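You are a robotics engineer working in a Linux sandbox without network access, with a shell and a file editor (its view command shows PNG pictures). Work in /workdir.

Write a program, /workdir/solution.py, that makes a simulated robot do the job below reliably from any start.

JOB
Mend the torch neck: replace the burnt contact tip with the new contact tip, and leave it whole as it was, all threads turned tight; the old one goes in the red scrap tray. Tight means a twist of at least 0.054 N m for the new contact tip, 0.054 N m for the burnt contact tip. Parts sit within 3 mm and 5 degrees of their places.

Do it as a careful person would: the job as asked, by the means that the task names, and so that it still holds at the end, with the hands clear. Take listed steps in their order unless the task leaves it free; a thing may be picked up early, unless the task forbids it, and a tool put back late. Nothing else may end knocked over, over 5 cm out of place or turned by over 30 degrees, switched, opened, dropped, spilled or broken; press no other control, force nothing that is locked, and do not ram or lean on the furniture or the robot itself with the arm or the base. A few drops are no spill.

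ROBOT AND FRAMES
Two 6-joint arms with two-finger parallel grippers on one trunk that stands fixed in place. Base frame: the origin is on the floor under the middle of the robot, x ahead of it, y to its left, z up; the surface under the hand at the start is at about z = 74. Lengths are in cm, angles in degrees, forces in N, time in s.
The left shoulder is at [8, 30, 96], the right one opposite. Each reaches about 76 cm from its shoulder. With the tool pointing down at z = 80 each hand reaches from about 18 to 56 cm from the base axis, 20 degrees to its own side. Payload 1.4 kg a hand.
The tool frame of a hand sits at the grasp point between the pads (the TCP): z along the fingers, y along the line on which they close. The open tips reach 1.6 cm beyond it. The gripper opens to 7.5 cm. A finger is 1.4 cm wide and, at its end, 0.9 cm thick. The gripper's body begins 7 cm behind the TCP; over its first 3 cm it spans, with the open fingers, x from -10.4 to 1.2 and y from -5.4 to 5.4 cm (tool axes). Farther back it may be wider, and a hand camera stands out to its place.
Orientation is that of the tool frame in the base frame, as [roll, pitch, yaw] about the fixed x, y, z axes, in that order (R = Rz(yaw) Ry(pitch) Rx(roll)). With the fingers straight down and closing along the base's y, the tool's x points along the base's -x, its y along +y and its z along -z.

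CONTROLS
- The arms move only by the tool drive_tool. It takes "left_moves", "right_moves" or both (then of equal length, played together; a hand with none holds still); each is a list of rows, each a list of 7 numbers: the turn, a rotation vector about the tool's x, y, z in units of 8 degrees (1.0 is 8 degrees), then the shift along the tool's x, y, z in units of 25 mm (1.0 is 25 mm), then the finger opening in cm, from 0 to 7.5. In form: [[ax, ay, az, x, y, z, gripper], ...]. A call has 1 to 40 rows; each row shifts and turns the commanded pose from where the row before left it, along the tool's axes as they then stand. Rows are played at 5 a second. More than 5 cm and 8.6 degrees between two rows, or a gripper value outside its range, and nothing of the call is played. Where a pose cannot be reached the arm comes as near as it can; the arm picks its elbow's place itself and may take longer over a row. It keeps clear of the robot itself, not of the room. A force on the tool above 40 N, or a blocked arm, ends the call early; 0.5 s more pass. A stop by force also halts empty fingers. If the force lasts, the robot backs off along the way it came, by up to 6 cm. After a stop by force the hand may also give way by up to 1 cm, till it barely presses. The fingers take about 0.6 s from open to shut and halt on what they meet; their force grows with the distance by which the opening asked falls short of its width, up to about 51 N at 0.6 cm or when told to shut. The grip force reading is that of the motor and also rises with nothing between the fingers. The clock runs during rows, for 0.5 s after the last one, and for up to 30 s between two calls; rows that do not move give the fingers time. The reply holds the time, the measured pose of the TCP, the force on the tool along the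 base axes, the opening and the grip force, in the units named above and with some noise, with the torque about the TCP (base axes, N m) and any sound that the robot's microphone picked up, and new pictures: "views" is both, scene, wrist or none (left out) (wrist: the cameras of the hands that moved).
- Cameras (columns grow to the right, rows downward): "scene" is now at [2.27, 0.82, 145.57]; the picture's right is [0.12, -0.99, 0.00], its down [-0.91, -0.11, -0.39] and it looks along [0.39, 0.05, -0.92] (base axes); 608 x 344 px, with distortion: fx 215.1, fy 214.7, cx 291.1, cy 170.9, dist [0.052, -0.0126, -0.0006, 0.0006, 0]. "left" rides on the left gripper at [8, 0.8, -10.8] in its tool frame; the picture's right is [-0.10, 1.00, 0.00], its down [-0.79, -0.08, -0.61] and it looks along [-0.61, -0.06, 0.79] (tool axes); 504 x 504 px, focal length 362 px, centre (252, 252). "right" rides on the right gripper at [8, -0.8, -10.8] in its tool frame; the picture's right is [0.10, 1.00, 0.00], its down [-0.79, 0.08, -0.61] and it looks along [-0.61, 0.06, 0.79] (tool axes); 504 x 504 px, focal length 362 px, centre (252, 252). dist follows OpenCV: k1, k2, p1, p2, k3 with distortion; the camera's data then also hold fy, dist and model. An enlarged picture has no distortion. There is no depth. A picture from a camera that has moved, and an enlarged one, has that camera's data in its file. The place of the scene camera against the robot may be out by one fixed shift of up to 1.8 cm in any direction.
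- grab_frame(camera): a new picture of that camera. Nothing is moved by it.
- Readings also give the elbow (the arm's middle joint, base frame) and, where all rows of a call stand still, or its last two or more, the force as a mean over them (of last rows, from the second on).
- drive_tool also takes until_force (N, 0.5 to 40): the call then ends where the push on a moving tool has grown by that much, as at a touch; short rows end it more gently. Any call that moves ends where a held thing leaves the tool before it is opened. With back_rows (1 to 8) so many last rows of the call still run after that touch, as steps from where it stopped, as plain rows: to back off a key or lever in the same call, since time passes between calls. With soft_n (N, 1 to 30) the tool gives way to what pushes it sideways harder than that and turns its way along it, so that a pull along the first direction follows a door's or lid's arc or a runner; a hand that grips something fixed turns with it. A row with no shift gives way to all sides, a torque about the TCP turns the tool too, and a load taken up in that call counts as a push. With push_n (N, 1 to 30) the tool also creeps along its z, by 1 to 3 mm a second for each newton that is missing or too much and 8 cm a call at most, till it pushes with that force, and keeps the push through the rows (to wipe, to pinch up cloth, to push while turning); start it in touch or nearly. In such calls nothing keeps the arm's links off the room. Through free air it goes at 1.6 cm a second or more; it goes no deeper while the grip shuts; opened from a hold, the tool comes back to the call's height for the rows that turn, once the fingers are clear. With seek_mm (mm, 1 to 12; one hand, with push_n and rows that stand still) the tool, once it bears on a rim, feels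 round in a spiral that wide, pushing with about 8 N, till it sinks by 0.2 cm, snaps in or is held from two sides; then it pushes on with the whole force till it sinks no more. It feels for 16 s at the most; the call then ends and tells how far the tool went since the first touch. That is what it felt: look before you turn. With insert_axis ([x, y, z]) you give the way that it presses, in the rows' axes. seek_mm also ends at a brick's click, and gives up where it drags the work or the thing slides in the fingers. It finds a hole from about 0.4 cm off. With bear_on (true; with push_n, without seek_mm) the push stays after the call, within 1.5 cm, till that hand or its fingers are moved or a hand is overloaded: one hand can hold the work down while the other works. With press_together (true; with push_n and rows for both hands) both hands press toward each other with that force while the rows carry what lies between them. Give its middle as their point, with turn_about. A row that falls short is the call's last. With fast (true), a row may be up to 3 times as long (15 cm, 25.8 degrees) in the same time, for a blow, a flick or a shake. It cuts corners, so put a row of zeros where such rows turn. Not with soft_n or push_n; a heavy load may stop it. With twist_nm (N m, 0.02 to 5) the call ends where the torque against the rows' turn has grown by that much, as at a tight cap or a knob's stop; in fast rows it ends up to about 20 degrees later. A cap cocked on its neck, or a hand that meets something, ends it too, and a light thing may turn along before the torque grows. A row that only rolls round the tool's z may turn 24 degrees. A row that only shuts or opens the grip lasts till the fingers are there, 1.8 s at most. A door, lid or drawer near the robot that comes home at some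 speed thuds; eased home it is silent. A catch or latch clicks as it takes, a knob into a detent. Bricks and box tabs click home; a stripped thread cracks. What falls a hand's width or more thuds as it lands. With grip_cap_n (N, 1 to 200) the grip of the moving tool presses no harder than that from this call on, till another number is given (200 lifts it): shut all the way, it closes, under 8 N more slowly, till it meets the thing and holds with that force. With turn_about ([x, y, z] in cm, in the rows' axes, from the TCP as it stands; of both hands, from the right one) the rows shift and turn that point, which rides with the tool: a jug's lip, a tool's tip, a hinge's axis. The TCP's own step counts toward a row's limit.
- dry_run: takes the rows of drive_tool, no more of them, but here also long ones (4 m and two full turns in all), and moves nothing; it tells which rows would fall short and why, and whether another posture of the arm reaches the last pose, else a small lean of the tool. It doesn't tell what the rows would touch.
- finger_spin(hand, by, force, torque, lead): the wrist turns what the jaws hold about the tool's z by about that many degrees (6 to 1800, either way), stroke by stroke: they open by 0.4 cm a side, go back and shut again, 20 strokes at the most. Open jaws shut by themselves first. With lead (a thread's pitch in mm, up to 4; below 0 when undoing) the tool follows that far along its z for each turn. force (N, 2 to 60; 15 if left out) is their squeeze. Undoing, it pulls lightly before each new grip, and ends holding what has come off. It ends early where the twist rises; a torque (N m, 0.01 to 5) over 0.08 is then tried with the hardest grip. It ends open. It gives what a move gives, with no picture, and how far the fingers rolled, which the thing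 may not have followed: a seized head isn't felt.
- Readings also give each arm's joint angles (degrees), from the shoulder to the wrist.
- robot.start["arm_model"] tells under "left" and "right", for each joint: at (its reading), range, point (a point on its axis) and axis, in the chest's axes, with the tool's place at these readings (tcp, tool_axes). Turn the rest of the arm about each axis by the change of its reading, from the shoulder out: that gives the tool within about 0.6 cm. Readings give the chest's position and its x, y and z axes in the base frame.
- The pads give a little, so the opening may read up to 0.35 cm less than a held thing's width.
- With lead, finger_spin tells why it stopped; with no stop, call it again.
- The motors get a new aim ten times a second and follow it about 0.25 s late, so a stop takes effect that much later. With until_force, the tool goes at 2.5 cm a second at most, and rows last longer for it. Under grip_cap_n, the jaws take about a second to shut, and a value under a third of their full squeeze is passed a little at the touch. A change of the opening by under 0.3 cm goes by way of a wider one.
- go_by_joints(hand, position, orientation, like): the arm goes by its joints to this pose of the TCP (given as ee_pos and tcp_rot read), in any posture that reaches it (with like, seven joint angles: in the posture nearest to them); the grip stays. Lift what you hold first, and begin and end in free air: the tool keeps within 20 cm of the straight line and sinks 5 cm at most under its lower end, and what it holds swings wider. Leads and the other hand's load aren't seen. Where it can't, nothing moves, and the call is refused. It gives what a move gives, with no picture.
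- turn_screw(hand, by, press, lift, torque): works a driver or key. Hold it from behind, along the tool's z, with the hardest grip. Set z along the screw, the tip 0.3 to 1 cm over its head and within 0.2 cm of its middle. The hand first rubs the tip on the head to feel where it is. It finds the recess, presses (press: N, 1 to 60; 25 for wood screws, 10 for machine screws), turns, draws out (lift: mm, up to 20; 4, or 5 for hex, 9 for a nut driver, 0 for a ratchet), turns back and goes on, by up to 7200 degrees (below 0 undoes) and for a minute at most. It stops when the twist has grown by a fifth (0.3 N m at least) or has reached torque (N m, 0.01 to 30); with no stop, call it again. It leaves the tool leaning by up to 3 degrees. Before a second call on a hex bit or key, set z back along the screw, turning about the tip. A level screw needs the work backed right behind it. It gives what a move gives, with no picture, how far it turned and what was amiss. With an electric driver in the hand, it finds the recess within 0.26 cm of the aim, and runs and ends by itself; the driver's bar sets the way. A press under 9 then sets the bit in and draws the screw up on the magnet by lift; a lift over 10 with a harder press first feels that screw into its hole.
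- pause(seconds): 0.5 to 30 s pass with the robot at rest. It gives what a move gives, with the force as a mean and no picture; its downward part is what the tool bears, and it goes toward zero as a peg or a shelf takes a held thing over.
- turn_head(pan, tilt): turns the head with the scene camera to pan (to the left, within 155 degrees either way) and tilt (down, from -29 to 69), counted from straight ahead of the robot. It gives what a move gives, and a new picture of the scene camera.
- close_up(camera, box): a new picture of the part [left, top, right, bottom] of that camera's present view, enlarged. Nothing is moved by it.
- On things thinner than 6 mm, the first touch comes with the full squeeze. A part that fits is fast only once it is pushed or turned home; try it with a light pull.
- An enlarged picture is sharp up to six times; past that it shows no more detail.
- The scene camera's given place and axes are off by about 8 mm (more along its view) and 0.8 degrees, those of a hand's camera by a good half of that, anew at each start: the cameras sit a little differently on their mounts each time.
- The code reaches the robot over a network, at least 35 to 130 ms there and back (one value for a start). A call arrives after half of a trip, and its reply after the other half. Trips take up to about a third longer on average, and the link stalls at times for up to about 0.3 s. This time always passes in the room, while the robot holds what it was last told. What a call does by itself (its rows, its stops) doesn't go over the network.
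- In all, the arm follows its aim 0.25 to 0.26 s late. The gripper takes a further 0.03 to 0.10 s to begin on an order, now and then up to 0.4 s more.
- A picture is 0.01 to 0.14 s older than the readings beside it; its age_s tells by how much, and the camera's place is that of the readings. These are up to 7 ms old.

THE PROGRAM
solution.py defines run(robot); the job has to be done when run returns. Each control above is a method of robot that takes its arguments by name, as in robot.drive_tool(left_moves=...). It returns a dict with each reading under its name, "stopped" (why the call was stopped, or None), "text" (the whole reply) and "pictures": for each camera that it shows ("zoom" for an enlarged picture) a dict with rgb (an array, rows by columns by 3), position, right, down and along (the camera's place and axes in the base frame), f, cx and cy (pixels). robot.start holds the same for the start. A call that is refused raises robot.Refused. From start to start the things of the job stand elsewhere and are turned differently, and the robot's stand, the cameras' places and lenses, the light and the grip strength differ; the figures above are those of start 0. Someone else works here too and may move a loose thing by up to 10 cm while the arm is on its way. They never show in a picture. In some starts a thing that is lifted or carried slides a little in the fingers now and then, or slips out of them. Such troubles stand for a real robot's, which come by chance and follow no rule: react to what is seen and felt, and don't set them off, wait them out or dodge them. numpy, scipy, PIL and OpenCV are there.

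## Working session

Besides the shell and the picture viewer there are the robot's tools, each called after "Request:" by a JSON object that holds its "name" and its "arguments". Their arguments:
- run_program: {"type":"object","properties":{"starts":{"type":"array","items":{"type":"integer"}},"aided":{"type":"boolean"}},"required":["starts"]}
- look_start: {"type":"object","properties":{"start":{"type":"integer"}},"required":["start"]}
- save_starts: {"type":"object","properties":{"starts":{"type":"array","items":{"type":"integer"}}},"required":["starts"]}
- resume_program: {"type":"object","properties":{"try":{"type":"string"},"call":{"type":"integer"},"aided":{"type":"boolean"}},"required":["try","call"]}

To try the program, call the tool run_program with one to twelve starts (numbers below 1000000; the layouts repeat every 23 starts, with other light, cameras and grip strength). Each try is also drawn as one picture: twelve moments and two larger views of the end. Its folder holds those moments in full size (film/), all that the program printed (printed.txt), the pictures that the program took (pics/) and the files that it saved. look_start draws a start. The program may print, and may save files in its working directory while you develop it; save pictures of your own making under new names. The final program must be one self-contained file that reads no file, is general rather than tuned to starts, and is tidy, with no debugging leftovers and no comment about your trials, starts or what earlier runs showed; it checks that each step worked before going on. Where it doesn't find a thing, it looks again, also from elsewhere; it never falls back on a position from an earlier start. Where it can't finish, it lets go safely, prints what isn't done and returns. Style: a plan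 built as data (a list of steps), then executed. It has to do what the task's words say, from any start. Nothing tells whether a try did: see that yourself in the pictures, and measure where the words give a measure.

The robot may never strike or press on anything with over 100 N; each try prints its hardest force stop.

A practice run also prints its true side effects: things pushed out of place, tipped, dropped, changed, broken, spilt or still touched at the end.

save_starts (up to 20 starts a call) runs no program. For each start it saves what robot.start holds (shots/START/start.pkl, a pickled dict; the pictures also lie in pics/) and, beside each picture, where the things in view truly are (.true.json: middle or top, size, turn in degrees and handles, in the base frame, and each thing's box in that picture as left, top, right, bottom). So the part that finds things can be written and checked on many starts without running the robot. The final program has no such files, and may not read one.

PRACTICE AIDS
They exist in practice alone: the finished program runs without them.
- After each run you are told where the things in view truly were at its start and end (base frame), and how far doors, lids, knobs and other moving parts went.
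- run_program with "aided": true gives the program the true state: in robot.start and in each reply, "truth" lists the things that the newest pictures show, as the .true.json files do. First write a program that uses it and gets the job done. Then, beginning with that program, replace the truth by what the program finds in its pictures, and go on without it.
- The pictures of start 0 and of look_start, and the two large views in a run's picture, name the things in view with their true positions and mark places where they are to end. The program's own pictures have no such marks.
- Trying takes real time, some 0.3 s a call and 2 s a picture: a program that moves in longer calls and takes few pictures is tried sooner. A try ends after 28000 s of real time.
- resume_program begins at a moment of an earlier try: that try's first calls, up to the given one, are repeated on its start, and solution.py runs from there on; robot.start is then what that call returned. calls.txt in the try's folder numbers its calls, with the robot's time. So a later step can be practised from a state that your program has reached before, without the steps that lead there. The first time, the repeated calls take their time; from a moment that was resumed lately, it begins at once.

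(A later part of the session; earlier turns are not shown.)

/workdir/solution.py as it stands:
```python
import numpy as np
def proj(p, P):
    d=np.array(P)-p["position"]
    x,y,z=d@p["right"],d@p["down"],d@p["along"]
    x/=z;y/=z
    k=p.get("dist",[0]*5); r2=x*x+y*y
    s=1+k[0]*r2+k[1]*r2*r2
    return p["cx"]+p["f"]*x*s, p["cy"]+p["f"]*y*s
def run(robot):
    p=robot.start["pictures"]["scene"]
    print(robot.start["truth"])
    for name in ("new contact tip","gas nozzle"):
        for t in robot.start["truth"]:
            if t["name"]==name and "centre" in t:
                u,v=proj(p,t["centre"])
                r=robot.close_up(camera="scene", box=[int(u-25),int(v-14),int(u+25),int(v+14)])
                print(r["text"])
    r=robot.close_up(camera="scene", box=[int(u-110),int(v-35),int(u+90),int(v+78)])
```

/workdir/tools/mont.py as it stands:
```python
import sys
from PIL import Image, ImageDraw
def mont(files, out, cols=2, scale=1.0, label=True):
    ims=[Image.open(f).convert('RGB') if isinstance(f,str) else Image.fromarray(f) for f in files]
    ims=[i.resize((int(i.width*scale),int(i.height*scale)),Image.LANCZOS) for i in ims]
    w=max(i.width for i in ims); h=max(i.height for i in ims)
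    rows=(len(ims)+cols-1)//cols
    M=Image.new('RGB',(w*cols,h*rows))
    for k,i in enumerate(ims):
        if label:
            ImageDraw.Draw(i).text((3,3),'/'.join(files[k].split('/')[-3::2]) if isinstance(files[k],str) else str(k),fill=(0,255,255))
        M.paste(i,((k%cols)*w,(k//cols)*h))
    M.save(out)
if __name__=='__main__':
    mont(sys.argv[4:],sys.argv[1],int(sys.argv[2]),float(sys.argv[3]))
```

Request:
{"name": "run_program", "arguments": {"starts": [1,2,3,5,12,22], "aided": true}}

```text
start 1: the program ran to its end; ended at 0 s after 3 calls; force stops 0; side effects: none; picture: runs/005_start1/film.png
truly, at the start (base frame, cm): new contact tip middle [47.4, -21.2, 76.1], turned -42.0 degrees; gas nozzle middle [44.9, -3.0, 87.9], turned -90.0 degrees; red scrap tray top [34.4, 16.0, 74.4], turned 90.0 degrees; red scrap tray middle [34.4, 16.0, 75.4], turned -90.0 degrees; yellow plug middle [37.0, 50.5, 74.7], turned 0.0 degrees; blue plug middle [44.8, 50.1, 74.7], turned 0.0 degrees; green plug middle [29.2, 49.7, 74.7], turned 0.0 degrees; red plug middle [40.9, 52.7, 74.7], turned 0.0 degrees; black plug middle [33.1, 52.1, 74.7], turned 0.0 degrees; leaflet middle [63.6, -4.1, 87.3], turned -89.0 degrees
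truly, at the end (base frame, cm): new contact tip middle [47.4, -21.2, 76.1], turned -42.0 degrees; gas nozzle middle [44.9, -3.0, 87.9], turned -90.0 degrees; burnt contact tip middle [44.9, -3.0, 88.9], turned -90.0 degrees; red scrap tray top [34.4, 16.0, 74.4], turned 90.0 degrees; red scrap tray middle [34.4, 16.0, 75.4], turned -90.0 degrees; yellow plug middle [37.0, 50.5, 74.7], turned 0.0 degrees; blue plug middle [44.8, 50.1, 74.7], turned 0.0 degrees; green plug middle [29.2, 49.7, 74.7], turned 0.0 degrees; red plug middle [40.9, 52.7, 74.7], turned 0.0 degrees; black plug middle [33.1, 52.1, 74.7], turned 0.0 degrees; leaflet middle [63.6, -4.1, 87.3], turned -89.0 degrees
[{'name': 'new contact tip', 'centre': [47.4, -21.2, 76.1], 'size': [1.2, 1.2, 4.2], 'yaw': -42.0, 'tilt': 0, 'foot_top_z': [74.0, 78.2]}, {'name': 'gas nozzle', 'centre': [44.9, -3.0, 87.9], 'size': [2.5, 2.5, 6.9], 'yaw': -90.0, 'tilt': 0, 'foot_top_z': [84.4, 91.3]}, {'name': 'red scrap tray', 'top': [34.4, 16.0, 74.4], 'size': [11.6, 7.6], 'yaw': 90.0}, {'name': 'red scrap tray', 'centre': [34.4, 16.0, 75.4], 'size': [13.0, 9.0, 2.8], 'yaw': -90.0, 'tilt': 0, 'foot_top_z': [74.0, 76.8]}, {'name': 'yellow plug', 'centre': [37.0, 50.5, 74.7], 'size': [1.5, 1.5, 5.3], 'yaw': 0.0, 'tilt': 90, 'foot_top_z': [73.9, 75.6]}, {'name': 'blue plug', 'centre': [44.8, 50.1, 74.7], 'size': [1.5, 1.5, 5.3], 'yaw': 0.0, 'tilt': 90, 'foot_top_z': [73.9, 75.6]}, {'name': 'green plug', 'centre': [29.2, 49.7, 74.7], 'size': [1.5, 1.5, 5.3], 'yaw': 0.0, 'tilt': 90, 'foot_top_z': [73.9, 75.6]}, {'name': 'red plug', 'centre': [40.9, 52.7, 74.7], 'size': [1.5, 1.5, 5.3], 'yaw': 0.0, 'tilt': 90, 'foot_top_z': [73.9, 75.6]}, {'name': 'black plug', 'centre': [33.1, 52.1, 74.7], 'size': [1.5, 1.5, 5.3], 'yaw':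 0.0, 'tilt': 90, 'foot_top_z': [73.9, 75.6]}, {'name': 'leaflet', 'centre': [63.6, -4.1, 87.3], 'size': [42.0, 19.3, 26.5], 'yaw': -89.0, 'tilt': 0, 'foot_top_z': [74.0, 100.5]}]
12.36 times; it has an f, cx and cy of its own
12.22 times; it has an f, cx and cy of its own

start 2: the program ran to its end; ended at 0 s after 3 calls; force stops 0; side effects: none; picture: runs/005_start2/film.png
truly, at the start (base frame, cm): new contact tip middle [42.5, 1.4, 76.1], turned 45.0 degrees; gas nozzle middle [44.9, 7.0, 87.9], turned -90.0 degrees; red scrap tray top [34.4, 26.0, 74.4], turned 90.0 degrees; red scrap tray middle [34.4, 26.0, 75.4], turned -90.0 degrees; blue plug middle [44.8, 60.1, 74.7], turned 0.0 degrees; yellow plug middle [37.0, 60.5, 74.7], turned 0.0 degrees; leaflet middle [71.8, 17.6, 87.3], turned -71.0 degrees; red plug middle [40.9, 62.7, 74.7], turned 0.0 degrees
truly, at the end (base frame, cm): new contact tip middle [42.5, 1.4, 76.1], turned 45.0 degrees; gas nozzle middle [44.9, 7.0, 87.9], turned -90.0 degrees; burnt contact tip middle [44.9, 7.0, 88.9], turned -90.0 degrees; red scrap tray top [34.4, 26.0, 74.4], turned 90.0 degrees; red scrap tray middle [34.4, 26.0, 75.4], turned -90.0 degrees; blue plug middle [44.8, 60.1, 74.7], turned 0.0 degrees; yellow plug middle [37.0, 60.5, 74.7], turned 0.0 degrees; leaflet middle [71.8, 17.6, 87.3], turned -71.0 degrees; red plug middle [40.9, 62.7, 74.7], turned 0.0 degrees
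[{'name': 'new contact tip', 'centre': [42.5, 1.4, 76.1], 'size': [1.2, 1.2, 4.2], 'yaw': 45.0, 'tilt': 0, 'foot_top_z': [74.0, 78.2]}, {'name': 'gas nozzle', 'centre': [44.9, 7.0, 87.9], 'size': [2.5, 2.5, 6.9], 'yaw': -90.0, 'tilt': 0, 'foot_top_z': [84.4, 91.3]}, {'name': 'red scrap tray', 'top': [34.4, 26.0, 74.4], 'size': [11.6, 7.6], 'yaw': 90.0}, {'name': 'red scrap tray', 'centre': [34.4, 26.0, 75.4], 'size': [13.0, 9.0, 2.8], 'yaw': -90.0, 'tilt': 0, 'foot_top_z': [74.0, 76.8]}, {'name': 'blue plug', 'centre': [44.8, 60.1, 74.7], 'size': [1.5, 1.5, 5.3], 'yaw': 0.0, 'tilt': 90, 'foot_top_z': [73.9, 75.6]}, {'name': 'yellow plug', 'centre': [37.0, 60.5, 74.7], 'size': [1.5, 1.5, 5.3], 'yaw': 0.0, 'tilt': 90, 'foot_top_z': [73.9, 75.6]}, {'name': 'leaflet', 'centre': [71.8, 17.6, 87.3], 'size': [42.0, 19.3, 26.5], 'yaw': -71.0, 'tilt': 0, 'foot_top_z': [74.0, 100.5]}, {'name': 'red plug', 'centre': [40.9, 62.7, 74.7], 'size': [1.5, 1.5, 5.3], 'yaw': 0.0, 'tilt': 90, 'foot_top_z': [73.9, 75.6]}]
12.18 times; it has an f, cx and cy of its own
12.20 times; it has an f, cx and cy of its own

start 3: the program ran to its end; ended at 0 s after 2 calls; force stops 0; side effects: none; picture: runs/005_start3/film.png
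truly, at the start (base frame, cm): gas nozzle middle [44.9, 7.0, 87.9], turned -90.0 degrees; red scrap tray top [36.6, 4.9, 74.4], turned 49.0 degrees; red scrap tray middle [36.6, 4.9, 75.4], turned -131.0 degrees; blue plug middle [44.8, 60.1, 74.7], turned 0.0 degrees
truly, at the end (base frame, cm): new contact tip middle [62.4, 7.8, 76.1], turned -151.0 degrees; gas nozzle middle [44.9, 7.0, 87.9], turned -90.0 degrees; red scrap tray top [36.6, 4.9, 74.4], turned 49.0 degrees; red scrap tray middle [36.6, 4.9, 75.4], turned -131.0 degrees; blue plug middle [44.8, 60.1, 74.7], turned 0.0 degrees
[{'name': 'gas nozzle', 'centre': [44.9, 7.0, 87.9], 'size': [2.5, 2.5, 6.9], 'yaw': -90.0, 'tilt': 0, 'foot_top_z': [84.4, 91.3]}, {'name': 'red scrap tray', 'top': [36.6, 4.9, 74.4], 'size': [11.6, 7.6], 'yaw': 49.0}, {'name': 'red scrap tray', 'centre': [36.6, 4.9, 75.4], 'size': [13.0, 9.0, 2.8], 'yaw': -131.0, 'tilt': 0, 'foot_top_z': [74.0, 76.8]}, {'name': 'blue plug', 'centre': [44.8, 60.1, 74.7], 'size': [1.5, 1.5, 5.3], 'yaw': 0.0, 'tilt': 90, 'foot_top_z': [73.9, 75.6]}]
12.16 times; it has an f, cx and cy of its own

start 5: the program ran to its end; ended at 0 s after 2 calls; force stops 0; side effects: none; picture: runs/005_start5/film.png
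truly, at the start (base frame, cm): gas nozzle middle [44.9, -3.0, 87.9], turned -90.0 degrees; red scrap tray top [34.4, 16.0, 74.4], turned 90.0 degrees; red scrap tray middle [34.4, 16.0, 75.4], turned -90.0 degrees; yellow plug middle [37.0, 50.5, 74.7], turned 0.0 degrees; blue plug middle [44.8, 50.1, 74.7], turned 0.0 degrees; green plug middle [29.2, 49.7, 74.7], turned 0.0 degrees; red plug middle [40.9, 52.7, 74.7], turned 0.0 degrees; black plug middle [33.1, 52.1, 74.7], turned 0.0 degrees; leaflet middle [74.5, -5.0, 87.3], turned -79.0 degrees
truly, at the end (base frame, cm): new contact tip middle [29.3, -9.8, 76.1], turned 148.0 degrees; gas nozzle middle [44.9, -3.0, 87.9], turned -90.0 degrees; red scrap tray top [34.4, 16.0, 74.4], turned 90.0 degrees; red scrap tray middle [34.4, 16.0, 75.4], turned -90.0 degrees; yellow plug middle [37.0, 50.5, 74.7], turned 0.0 degrees; blue plug middle [44.8, 50.1, 74.7], turned 0.0 degrees; green plug middle [29.2, 49.7, 74.7], turned 0.0 degrees; red plug middle [40.9, 52.7, 74.7], turned 0.0 degrees; black plug middle [33.1, 52.1, 74.7], turned 0.0 degrees; leaflet middle [74.5, -5.0, 87.3], turned -79.0 degrees
[{'name': 'gas nozzle', 'centre': [44.9, -3.0, 87.9], 'size': [2.5, 2.5, 6.9], 'yaw': -90.0, 'tilt': 0, 'foot_top_z': [84.4, 91.3]}, {'name': 'red scrap tray', 'top': [34.4, 16.0, 74.4], 'size': [11.6, 7.6], 'yaw': 90.0}, {'name': 'red scrap tray', 'centre': [34.4, 16.0, 75.4], 'size': [13.0, 9.0, 2.8], 'yaw': -90.0, 'tilt': 0, 'foot_top_z': [74.0, 76.8]}, {'name': 'yellow plug', 'centre': [37.0, 50.5, 74.7], 'size': [1.5, 1.5, 5.3], 'yaw': 0.0, 'tilt': 90, 'foot_top_z': [73.9, 75.6]}, {'name': 'blue plug', 'centre': [44.8, 50.1, 74.7], 'size': [1.5, 1.5, 5.3], 'yaw': 0.0, 'tilt': 90, 'foot_top_z':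 [73.9, 75.6]}, {'name': 'green plug', 'centre': [29.2, 49.7, 74.7], 'size': [1.5, 1.5, 5.3], 'yaw': 0.0, 'tilt': 90, 'foot_top_z': [73.9, 75.6]}, {'name': 'red plug', 'centre': [40.9, 52.7, 74.7], 'size': [1.5, 1.5, 5.3], 'yaw': 0.0, 'tilt': 90, 'foot_top_z': [73.9, 75.6]}, {'name': 'black plug', 'centre': [33.1, 52.1, 74.7], 'size': [1.5, 1.5, 5.3], 'yaw': 0.0, 'tilt': 90, 'foot_top_z': [73.9, 75.6]}, {'name': 'leaflet', 'centre': [74.5, -5.0, 87.3], 'size': [42.0, 19.3, 26.5], 'yaw': -79.0, 'tilt': 0, 'foot_top_z': [74.0, 100.5]}]
12.20 times; it has an f, cx and cy of its own

start 12: the program ran to its end; ended at 0 s after 3 calls; force stops 0; side effects: none; picture: runs/005_start12/film.png
truly, at the start (base frame, cm): new contact tip middle [27.2, 3.1, 76.1], turned -80.0 degrees; gas nozzle middle [39.9, -3.0, 87.9], turned -90.0 degrees; red scrap tray top [30.1, -12.9, 74.4], turned -14.0 degrees; red scrap tray middle [30.1, -12.9, 75.4], turned 166.0 degrees; blue plug middle [39.8, 50.1, 74.7], turned 0.0 degrees; yellow plug middle [32.0, 50.5, 74.7], turned 0.0 degrees; red plug middle [35.9, 52.7, 74.7], turned 0.0 degrees; leaflet middle [65.5, -4.0, 87.3], turned -69.0 degrees
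truly, at the end (base frame, cm): new contact tip middle [27.2, 3.1, 76.1], turned -80.0 degrees; gas nozzle middle [39.9, -3.0, 87.9], turned -90.0 degrees; burnt contact tip middle [39.9, -3.0, 88.9], turned -90.0 degrees; red scrap tray top [30.1, -12.9, 74.4], turned -14.0 degrees; red scrap tray middle [30.1, -12.9, 75.4], turned 166.0 degrees; blue plug middle [39.8, 50.1, 74.7], turned 0.0 degrees; yellow plug middle [32.0, 50.5, 74.7], turned 0.0 degrees; red plug middle [35.9, 52.7, 74.7], turned 0.0 degrees; leaflet middle [65.5, -4.0, 87.3], turned -69.0 degrees
[{'name': 'new contact tip', 'centre': [27.2, 3.1, 76.1], 'size': [1.2, 1.2, 4.2], 'yaw': -80.0, 'tilt': 0, 'foot_top_z': [74.0, 78.2]}, {'name': 'gas nozzle', 'centre': [39.9, -3.0, 87.9], 'size': [2.5, 2.5, 6.9], 'yaw': -90.0, 'tilt': 0, 'foot_top_z': [84.4, 91.3]}, {'name': 'red scrap tray', 'top': [30.1, -12.9, 74.4], 'size': [11.6, 7.6], 'yaw': -14.0}, {'name': 'red scrap tray', 'centre': [30.1, -12.9, 75.4], 'size': [13.0, 9.0, 2.8], 'yaw': 166.0, 'tilt': 0, 'foot_top_z': [74.0, 76.8]}, {'name': 'blue plug', 'centre': [39.8, 50.1, 74.7], 'size': [1.5, 1.5, 5.3], 'yaw': 0.0, 'tilt': 90, 'foot_top_z': [73.9, 75.6]}, {'name': 'yellow plug', 'centre': [32.0, 50.5, 74.7], 'size': [1.5, 1.5, 5.3], 'yaw': 0.0, 'tilt': 90, 'foot_top_z': [73.9, 75.6]}, {'name': 'red plug', 'centre': [35.9, 52.7, 74.7], 'size': [1.5, 1.5, 5.3], 'yaw': 0.0, 'tilt': 90, 'foot_top_z': [73.9, 75.6]}, {'name': 'leaflet', 'centre': [65.5, -4.0, 87.3], 'size': [42.0, 19.3, 26.5], 'yaw': -69.0, 'tilt': 0, 'foot_top_z': [74.0, 100.5]}]
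12.18 times; it has an f, cx and cy of its own
12.16 times; it has an f, cx and cy of its own

start 22: the program ran to its end; ended at 0 s after 3 calls; force stops 0; side effects: none; picture: runs/005_start22/film.png
truly, at the start (base frame, cm): new contact tip middle [29.3, -5.8, 76.1], turned -14.0 degrees; gas nozzle middle [39.9, -3.0, 87.9], turned -90.0 degrees; red scrap tray top [48.7, -6.0, 74.4], turned 15.0 degrees; blue plug middle [39.8, 50.1, 74.7], turned 0.0 degrees; yellow plug middle [32.0, 50.5, 74.7], turned 0.0 degrees; red plug middle [35.9, 52.7, 74.7], turned 0.0 degrees; red scrap tray middle [48.7, -6.0, 75.4], turned -165.0 degrees; leaflet middle [72.4, -4.1, 87.3], turned -94.0 degrees
truly, at the end (base frame, cm): new contact tip middle [29.3, -5.8, 76.1], turned -14.0 degrees; gas nozzle middle [39.9, -3.0, 87.9], turned -90.0 degrees; burnt contact tip middle [39.9, -3.0, 88.9], turned -90.0 degrees; red scrap tray top [48.7, -6.0, 74.4], turned 15.0 degrees; blue plug middle [39.8, 50.1, 74.7], turned 0.0 degrees; yellow plug middle [32.0, 50.5, 74.7], turned 0.0 degrees; red plug middle [35.9, 52.7, 74.7], turned 0.0 degrees; red scrap tray middle [48.7, -6.0, 75.4], turned -165.0 degrees; leaflet middle [72.4, -4.1, 87.3], turned -94.0 degrees
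[{'name': 'new contact tip', 'centre': [29.3, -5.8, 76.1], 'size': [1.2, 1.2, 4.2], 'yaw': -14.0, 'tilt': 0, 'foot_top_z': [74.0, 78.2]}, {'name': 'gas nozzle', 'centre': [39.9, -3.0, 87.9], 'size': [2.5, 2.5, 6.9], 'yaw': -90.0, 'tilt': 0, 'foot_top_z': [84.4, 91.3]}, {'name': 'red scrap tray', 'top': [48.7, -6.0, 74.4], 'size': [11.6, 7.6], 'yaw': 15.0}, {'name': 'blue plug', 'centre': [39.8, 50.1, 74.7], 'size': [1.5, 1.5, 5.3], 'yaw': 0.0, 'tilt': 90, 'foot_top_z': [73.9, 75.6]}, {'name': 'yellow plug', 'centre': [32.0, 50.5, 74.7], 'size': [1.5, 1.5, 5.3], 'yaw': 0.0, 'tilt': 90, 'foot_top_z': [73.9, 75.6]}, {'name': 'red plug', 'centre': [35.9, 52.7, 74.7], 'size': [1.5, 1.5, 5.3], 'yaw': 0.0, 'tilt': 90, 'foot_top_z': [73.9, 75.6]}, {'name': 'red scrap tray', 'centre': [48.7, -6.0, 75.4], 'size': [13.0, 9.0, 2.8], 'yaw': -165.0, 'tilt': 0, 'foot_top_z': [74.0, 76.8]}, {'name': 'leaflet', 'centre': [72.4, -4.1, 87.3], 'size': [42.0, 19.3, 26.5], 'yaw': -94.0, 'tilt': 0, 'foot_top_z': [74.0, 100.5]}]
12.18 times; it has an f, cx and cy of its own
12.18 times; it has an f, cx and cy of its own
```

```bash
cd /workdir; python3 tools/mont.py tmp/m.png 3 0.85 runs/005_start{1,2,12,22}/pics/00[1-3]_zoom.png runs/005_start{3,5}/pics/002_zoom.png  runs/005_start3/pics/000_scene.png
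```

```text
(no output)
```

View /workdir/tmp/m.png

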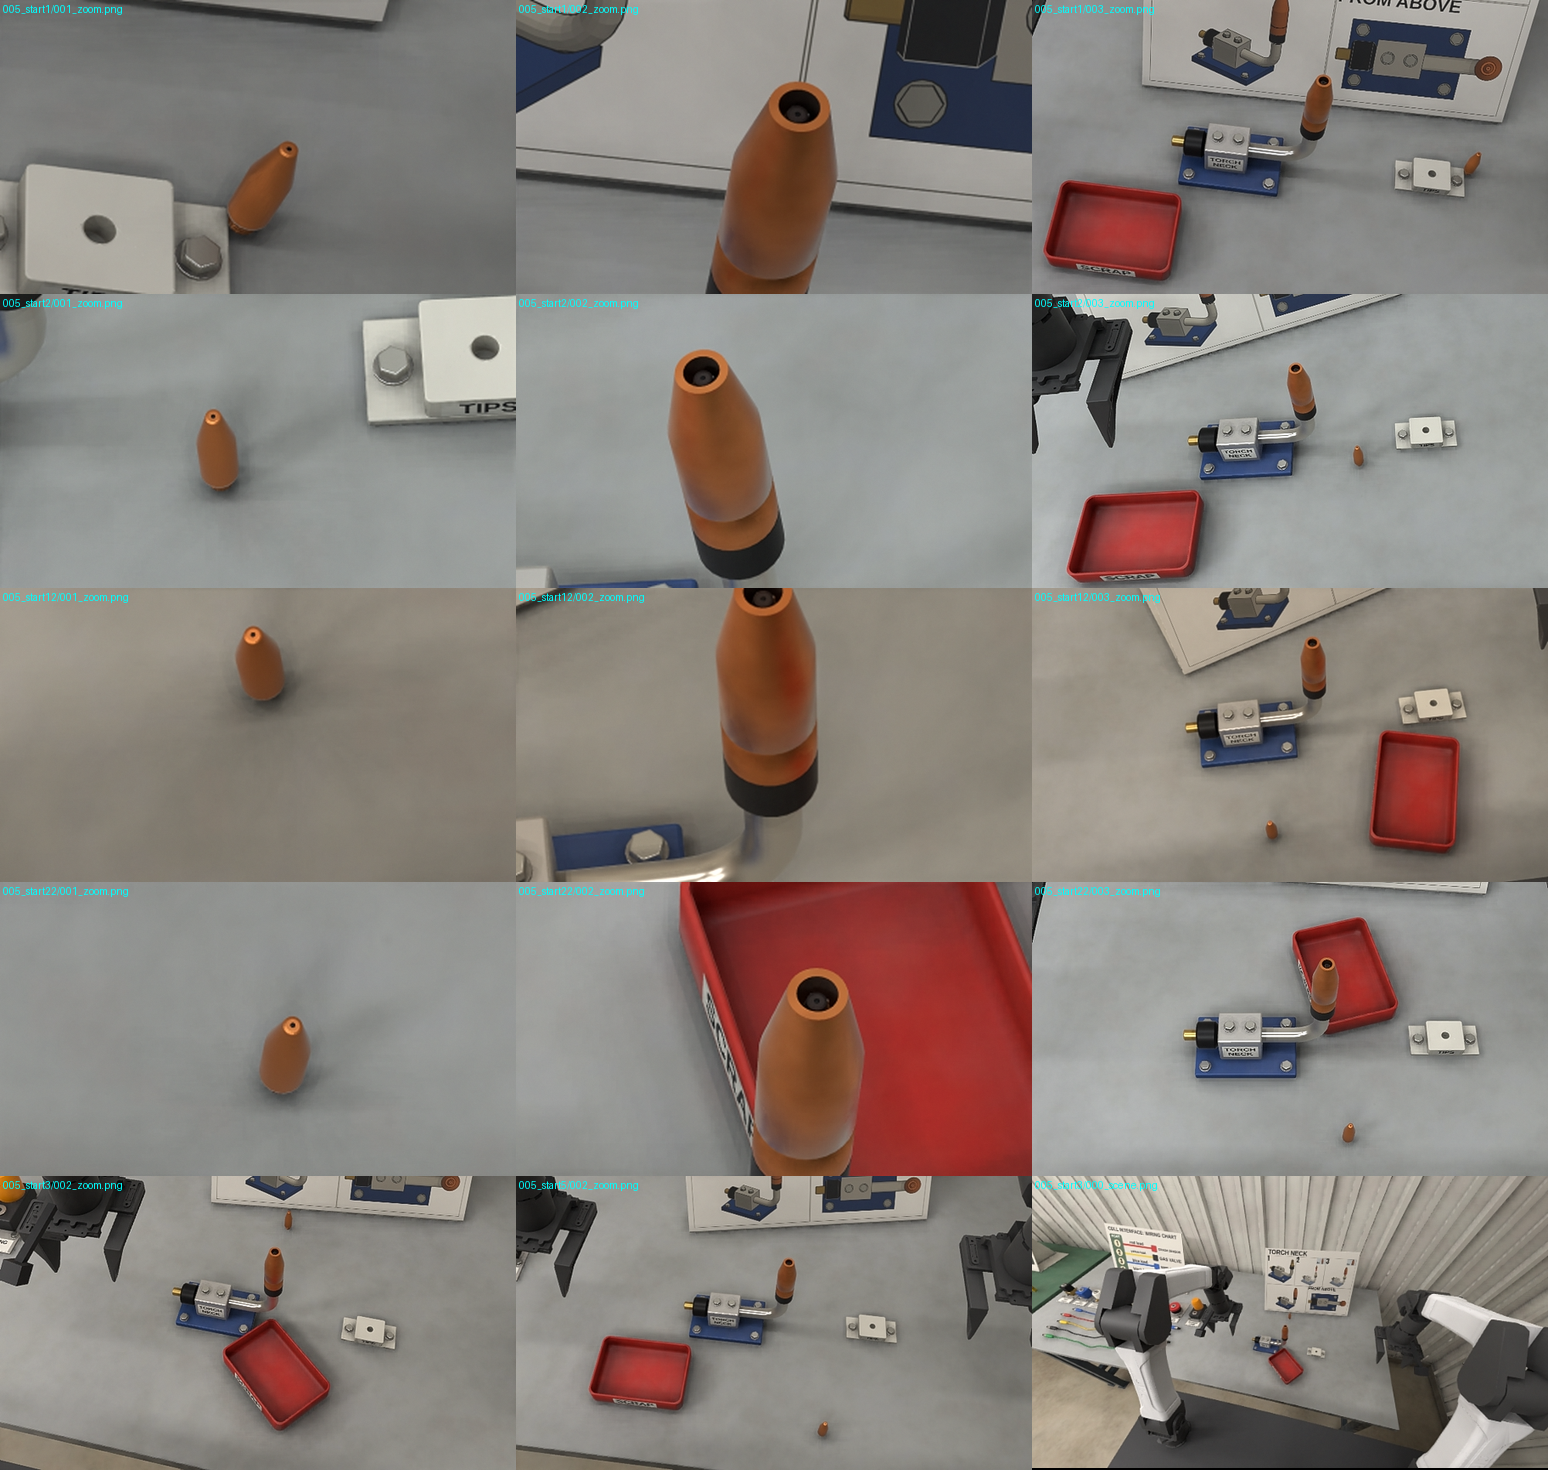

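```bash
cd /workdir; cat > tools/kin.py <<'E'
import numpy as np, pickle
from scipy.spatial.transform import Rotation as Rot
from scipy.optimize import least_squares
def rv(v): return Rot.from_rotvec(v).as_matrix()
class Kin:
    def __init__(s,m,chest=(0,0,96)):
        s.at=np.array(m['at']);s.rng=np.array(m['range']);s.pt=np.array(m['point'])+chest;s.ax=np.array(m['axis'],float)
        s.tcp=np.array(m['tcp'])+chest;s.R=np.array(m['tool_axes']).T
        s.J=[0,1,3,4,5,6]
    def fk(s,q):
        p=s.tcp.copy();R=s.R.copy()
        for j in s.J[::-1]:
            M=rv(s.ax[j]/np.linalg.norm(s.ax[j])*np.radians(q[j]-s.at[j]));p=s.pt[j]+M@(p-s.pt[j]);R=M@R
        return p,R
    def ik(s,p,R,q0=None):
        q0=s.at if q0 is None else q0
        def full(x):
            q=np.zeros(7);q[s.J]=x;return q
        def f(x):
            a,b=s.fk(full(x));return np.r_[a-p,Rot.from_matrix(b@R.T).as_rotvec()*30]
        r=least_squares(f,np.clip(q0[s.J],s.rng[s.J,0]+.01,s.rng[s.J,1]-.01),bounds=(s.rng[s.J,0],s.rng[s.J,1]))
        return full(r.x),np.linalg.norm(r.fun)
DOWN=np.diag([-1.,1,-1])
def Rz(a): return rv([0,0,np.radians(a)])
def Ry(a): return rv([0,np.radians(a),0])
E
python3 - <<'E'
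import sys; sys.path.insert(0,'tools')
from kin import *
np.set_printoptions(precision=1,suppress=True,linewidth=150)
s=pickle.load(open('shots/0/start.pkl','rb'))
for side,P in (('right',(44.9,-3)),('left',(48,1.3)),('left',(44.9,2)),('right',(39.9,-3))):
  k=Kin(s['arm_model'][side])
  base=k.pt[0]; az=np.degrees(np.arctan2(P[1]-base[1],P[0]-base[0]))
  print(side,P,az)
  for z in (88,91,95):
    out=[]
    for d in range(-120,121,20):
        q0=k.at.copy()
        q,e=k.ik(np.array([*P,z]),Rz(az+d)@DOWN,q0)
        out.append(f"{d}:{q[3]:.0f}" if e<0.05 else f"{d}:x{e:.1f}")
    print(z,' '.join(out))
k=Kin(s['arm_model']['right'])
for e in range(0,100,10):
    q=k.at.copy();q[3]=e
    M=rv(k.ax[3]*np.radians(e-k.at[3])); w=k.pt[3]+M@(k.pt[4]-k.pt[3]); print(e,np.linalg.norm(w-k.pt[1]))
E
```

```text
right (44.9, -3) 34.764027815625575
88 -120:67 -100:60 -80:50 -60:40 -40:26 -20:x0.5 0:x0.7 20:x0.5 40:26 60:40 80:50 100:59 120:67
91 -120:61 -100:53 -80:42 -60:x0.3 -40:x1.1 -20:x1.5 0:x1.7 20:x1.5 40:x1.1 60:x0.3 80:42 100:53 120:61
95 -120:50 -100:x0.3 -80:x1.2 -60:x2.0 -40:x2.7 -20:x3.1 0:x3.3 20:x3.1 40:x2.7 60:x2.0 80:x1.2 100:x0.4 120:50
left (48, 1.3) -34.34609740006152
88 -120:47 -100:33 -80:x0.7 -60:x1.7 -40:x2.5 -20:x3.1 0:x3.2 20:x3.1 40:x2.5 60:x1.7 80:x0.7 100:33 120:47
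91 -120:37 -100:x0.7 -80:x1.7 -60:x2.6 -40:x3.4 -20:x3.9 0:x4.1 20:x3.9 40:x3.4 60:x2.6 80:x1.7 100:x0.7 120:37
95 -120:x1.4 -100:x2.3 -80:x3.2 -60:x4.1 -40:x4.8 -20:x5.3 0:x5.5 20:x5.3 40:x4.8 60:x4.1 80:x3.2 100:x2.3 120:x1.4
left (44.9, 2) -35.746126227797724
88 -120:64 -100:56 -80:46 -60:33 -40:x0.4 -20:x0.9 0:x1.1 20:x0.9 40:x0.4 60:33 80:46 100:56 120:64
91 -120:58 -100:49 -80:37 -60:x0.7 -40:x1.4 -20:x1.9 0:x2.1 20:x1.9 40:x1.4 60:x0.7 80:37 100:49 120:58
95 -120:46 -100:x0.7 -80:x1.5 -60:x2.3 -40:x3.0 -20:x3.5 0:x3.6 20:x3.5 40:x3.0 60:x2.3 80:x1.5 100:x0.7 120:46
right (39.9, -3) 38.535925680623166
88 -120:83 -100:78 -80:71 -60:65 -40:59 -20:56 0:54 20:55 40:59 60:65 80:71 100:78 120:83
91 -120:78 -100:72 -80:66 -60:59 -40:53 -20:48 0:46 20:48 40:53 60:59 80:66 100:72 120:78
95 -120:70 -100:63 -80:56 -60:48 -40:x0.4 -20:x0.8 0:x0.9 20:x0.8 40:x0.4 60:48 80:56 100:63 120:70
0 51.25625154657091
10 51.600154050119514
20 51.55151829562234
30 51.110715027397916
40 50.28110453402632
50 49.069011531735406
60 47.483677977385064
70 45.53719435066846
80 43.24441026629036
90 40.62282571435623
```

```bash
cd /workdir; cat > tools/lib0.py <<'E'
import numpy as np, pickle, math
from scipy.spatial.transform import Rotation as Rot
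from scipy.optimize import least_squares
np.set_printoptions(precision=2,suppress=True,linewidth=160)
def rv(v): return Rot.from_rotvec(v).as_matrix()
def logr(R): return Rot.from_matrix(R).as_rotvec()
DOWN=np.diag([-1.,1,-1])
def Rz(a): return rv([0,0,np.radians(a)])
def Ry(a): return rv([0,np.radians(a),0])
def Rx(a): return rv([np.radians(a),0,0])
LOG=[]
F=open('log.txt','w')
def log(*a): print(*a,file=F,flush=True)
def dump():
    pickle.dump(LOG,open('log.pkl','wb'))
def proj(p, P):
    d=np.array(P)-p["position"]
    x,y,z=d@p["right"],d@p["down"],d@p["along"]
    x/=z;y/=z
    k=p.get("dist",[0]*5); r2=x*x+y*y
    s=1+k[0]*r2+k[1]*r2*r2
    return p["cx"]+p["f"]*x*s, p["cy"]+p["f"]*y*s
def truth(r,name):
    for t in r.get('truth',[]):
        if t['name']==name and 'centre' in t: return t
class Arm:
    def __init__(s,robot,side):
        s.robot=robot;s.side=side;s.take(robot.start);s.cp,s.cR=s.p.copy(),s.R.copy();s.grip=7.5 if s.open>7 else 0
        s.base=np.array([6,30 if side=='left' else -30])
    def take(s,r):
        s.r=r;s.p=np.array(r[s.side+'_ee_pos']);s.R=Rot.from_euler('xyz',r[s.side+'_tcp_rot'],degrees=True).as_matrix()
        s.q=np.array(r[s.side+'_joint angles']);s.open=r[s.side+'_opening'];s.f=np.array(r[s.side+'_force']);s.m=np.array(r[s.side+'_moment'])
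    def az(s,P): return np.degrees(np.arctan2(P[1]-s.base[1],P[0]-s.base[0]))
    def rows(s,poses):
        rows=[];p,R=s.cp,s.cR
        for P,Q,g in poses:
            rows.append([float(x) for x in (*(np.degrees(logr(R.T@Q))/8),*(R.T@(P-p)/2.5),g)]);p,R=P,Q
        return rows
    def play(s,poses,tag='',**kw):
        for i in range(0,len(poses),40):
            ch=poses[i:i+40]
            r=s.robot.drive_tool(**{s.side+'_moves':s.rows(ch)},**kw)
            s.cp,s.cR,s.grip=ch[-1]
            s.note(r,tag)
        return r
    def note(s,r,tag):
        s.take(r)
        LOG.append(dict(tag=tag,cp=s.cp.copy(),cR=s.cR.copy(),side=s.side,r={k:v for k,v in r.items() if k!='pictures'}))
        log(f"{tag:10s} t{r['t']:.1f} p",s.p,'e',s.p-s.cp,'rot',np.degrees(logr(s.R@s.cR.T)),'f',s.f,'m',s.m,'o',s.open,r[s.side+'_grasp_force'],r['stopped'] or '')
    def line(s,P,Q=None,g=None,step=2.,turn=7.,n=1):
        P=np.array(P,float);Q=s.cR if Q is None else Q;g=s.grip if g is None else g
        w=logr(s.cR.T@Q);n=max(n,math.ceil(np.linalg.norm(P-s.cp)/step),math.ceil(np.degrees(np.linalg.norm(w))/turn))
        return [(s.cp+(P-s.cp)*k/n,s.cR@rv(w*k/n),g) for k in range(1,n+1)]
    def go(s,P,Q=None,g=None,step=2.,turn=7.,n=1,hold=0,tag='go',**kw):
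        L=s.line(P,Q,g,step,turn,n);return s.play(L+[L[-1]]*hold,tag,**kw)
    def pic(s,box=None,tag='',cam=None):
        cam=cam or s.side
        r=s.robot.close_up(camera=cam,box=[int(b) for b in box]) if box is not None else s.robot.grab_frame(camera=cam)
        p=list(r['pictures'].values())[0]
        LOG.append(dict(tag='pic '+tag,pic=p,side=cam,r={k:v for k,v in s.r.items() if k!='pictures'},truth=r.get('truth')))
        return p
E
cat > tmp/e1.py <<'E'
def run(robot):
    N=np.array(truth(robot.start,'gas nozzle')['centre'])
    a=Arm(robot,'right'); az=a.az(N)
    for i in range(3): a.go(a.cp,tag='zero')
    a.go(a.cp+[0,0,8])
    for d in (0,60,110,-60,-110):
        a.go([N[0],N[1],96],Rz(az+d)@DOWN,hold=2); log(a.q)
        a.pic(); a.pic([168,84,336,252])
    a.go([N[0],N[1],96],Rz(az+90)@DOWN,hold=2)
    P=a.cp.copy()
    for ax in range(3):
        for k in (1,2,3,4,5,6,8,10,8,6,4,2,0,-2,-4,-6,0):
            Q=P.copy();Q[ax]+=k*0.1
            a.go(Q,tag=f'ax{ax} {k}')
    log(a.r['text'])
    dump()
E
cat tools/lib0.py tmp/e1.py > solution.py
```

```text
(no output)
```

Request:
{"name": "run_program", "arguments": {"starts": [6], "aided": true}}

```text
start 6: the program ran to its end; ended at 62 s after 71 calls; force stops 0; side effects: none; picture: runs/006_start6/film.png
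truly, at the start (base frame, cm): new contact tip middle [49.4, -21.4, 76.1], turned 2.0 degrees; gas nozzle middle [44.9, -13.0, 87.9], turned -90.0 degrees; red scrap tray top [34.4, 6.0, 74.4], turned 90.0 degrees; yellow plug middle [37.0, 40.5, 74.7], turned 0.0 degrees; blue plug middle [44.8, 40.1, 74.7], turned 0.0 degrees; red plug middle [40.9, 42.7, 74.7], turned 0.0 degrees; black plug middle [33.1, 42.1, 74.7], turned 0.0 degrees; green plug middle [29.2, 39.7, 74.7], turned 0.0 degrees; red scrap tray middle [34.4, 6.0, 75.4], turned -90.0 degrees; leaflet middle [74.3, -3.8, 87.3], turned -74.0 degrees
truly, at the end (base frame, cm): new contact tip middle [49.4, -21.4, 76.1], turned 2.0 degrees; gas nozzle middle [44.9, -13.0, 87.9], turned -90.0 degrees; burnt contact tip middle [44.9, -13.0, 88.9], turned -90.0 degrees; red scrap tray top [34.4, 6.0, 74.4], turned 90.0 degrees; yellow plug middle [37.0, 40.5, 74.7], turned 0.0 degrees; blue plug middle [44.8, 40.1, 74.7], turned 0.0 degrees; red plug middle [40.9, 42.7, 74.7], turned 0.0 degrees; black plug middle [33.1, 42.1, 74.7], turned 0.0 degrees; green plug middle [29.2, 39.7, 74.7], turned 0.0 degrees; red scrap tray middle [34.4, 6.0, 75.4], turned -90.0 degrees; leaflet middle [74.3, -3.8, 87.3], turned -74.0 degrees
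```

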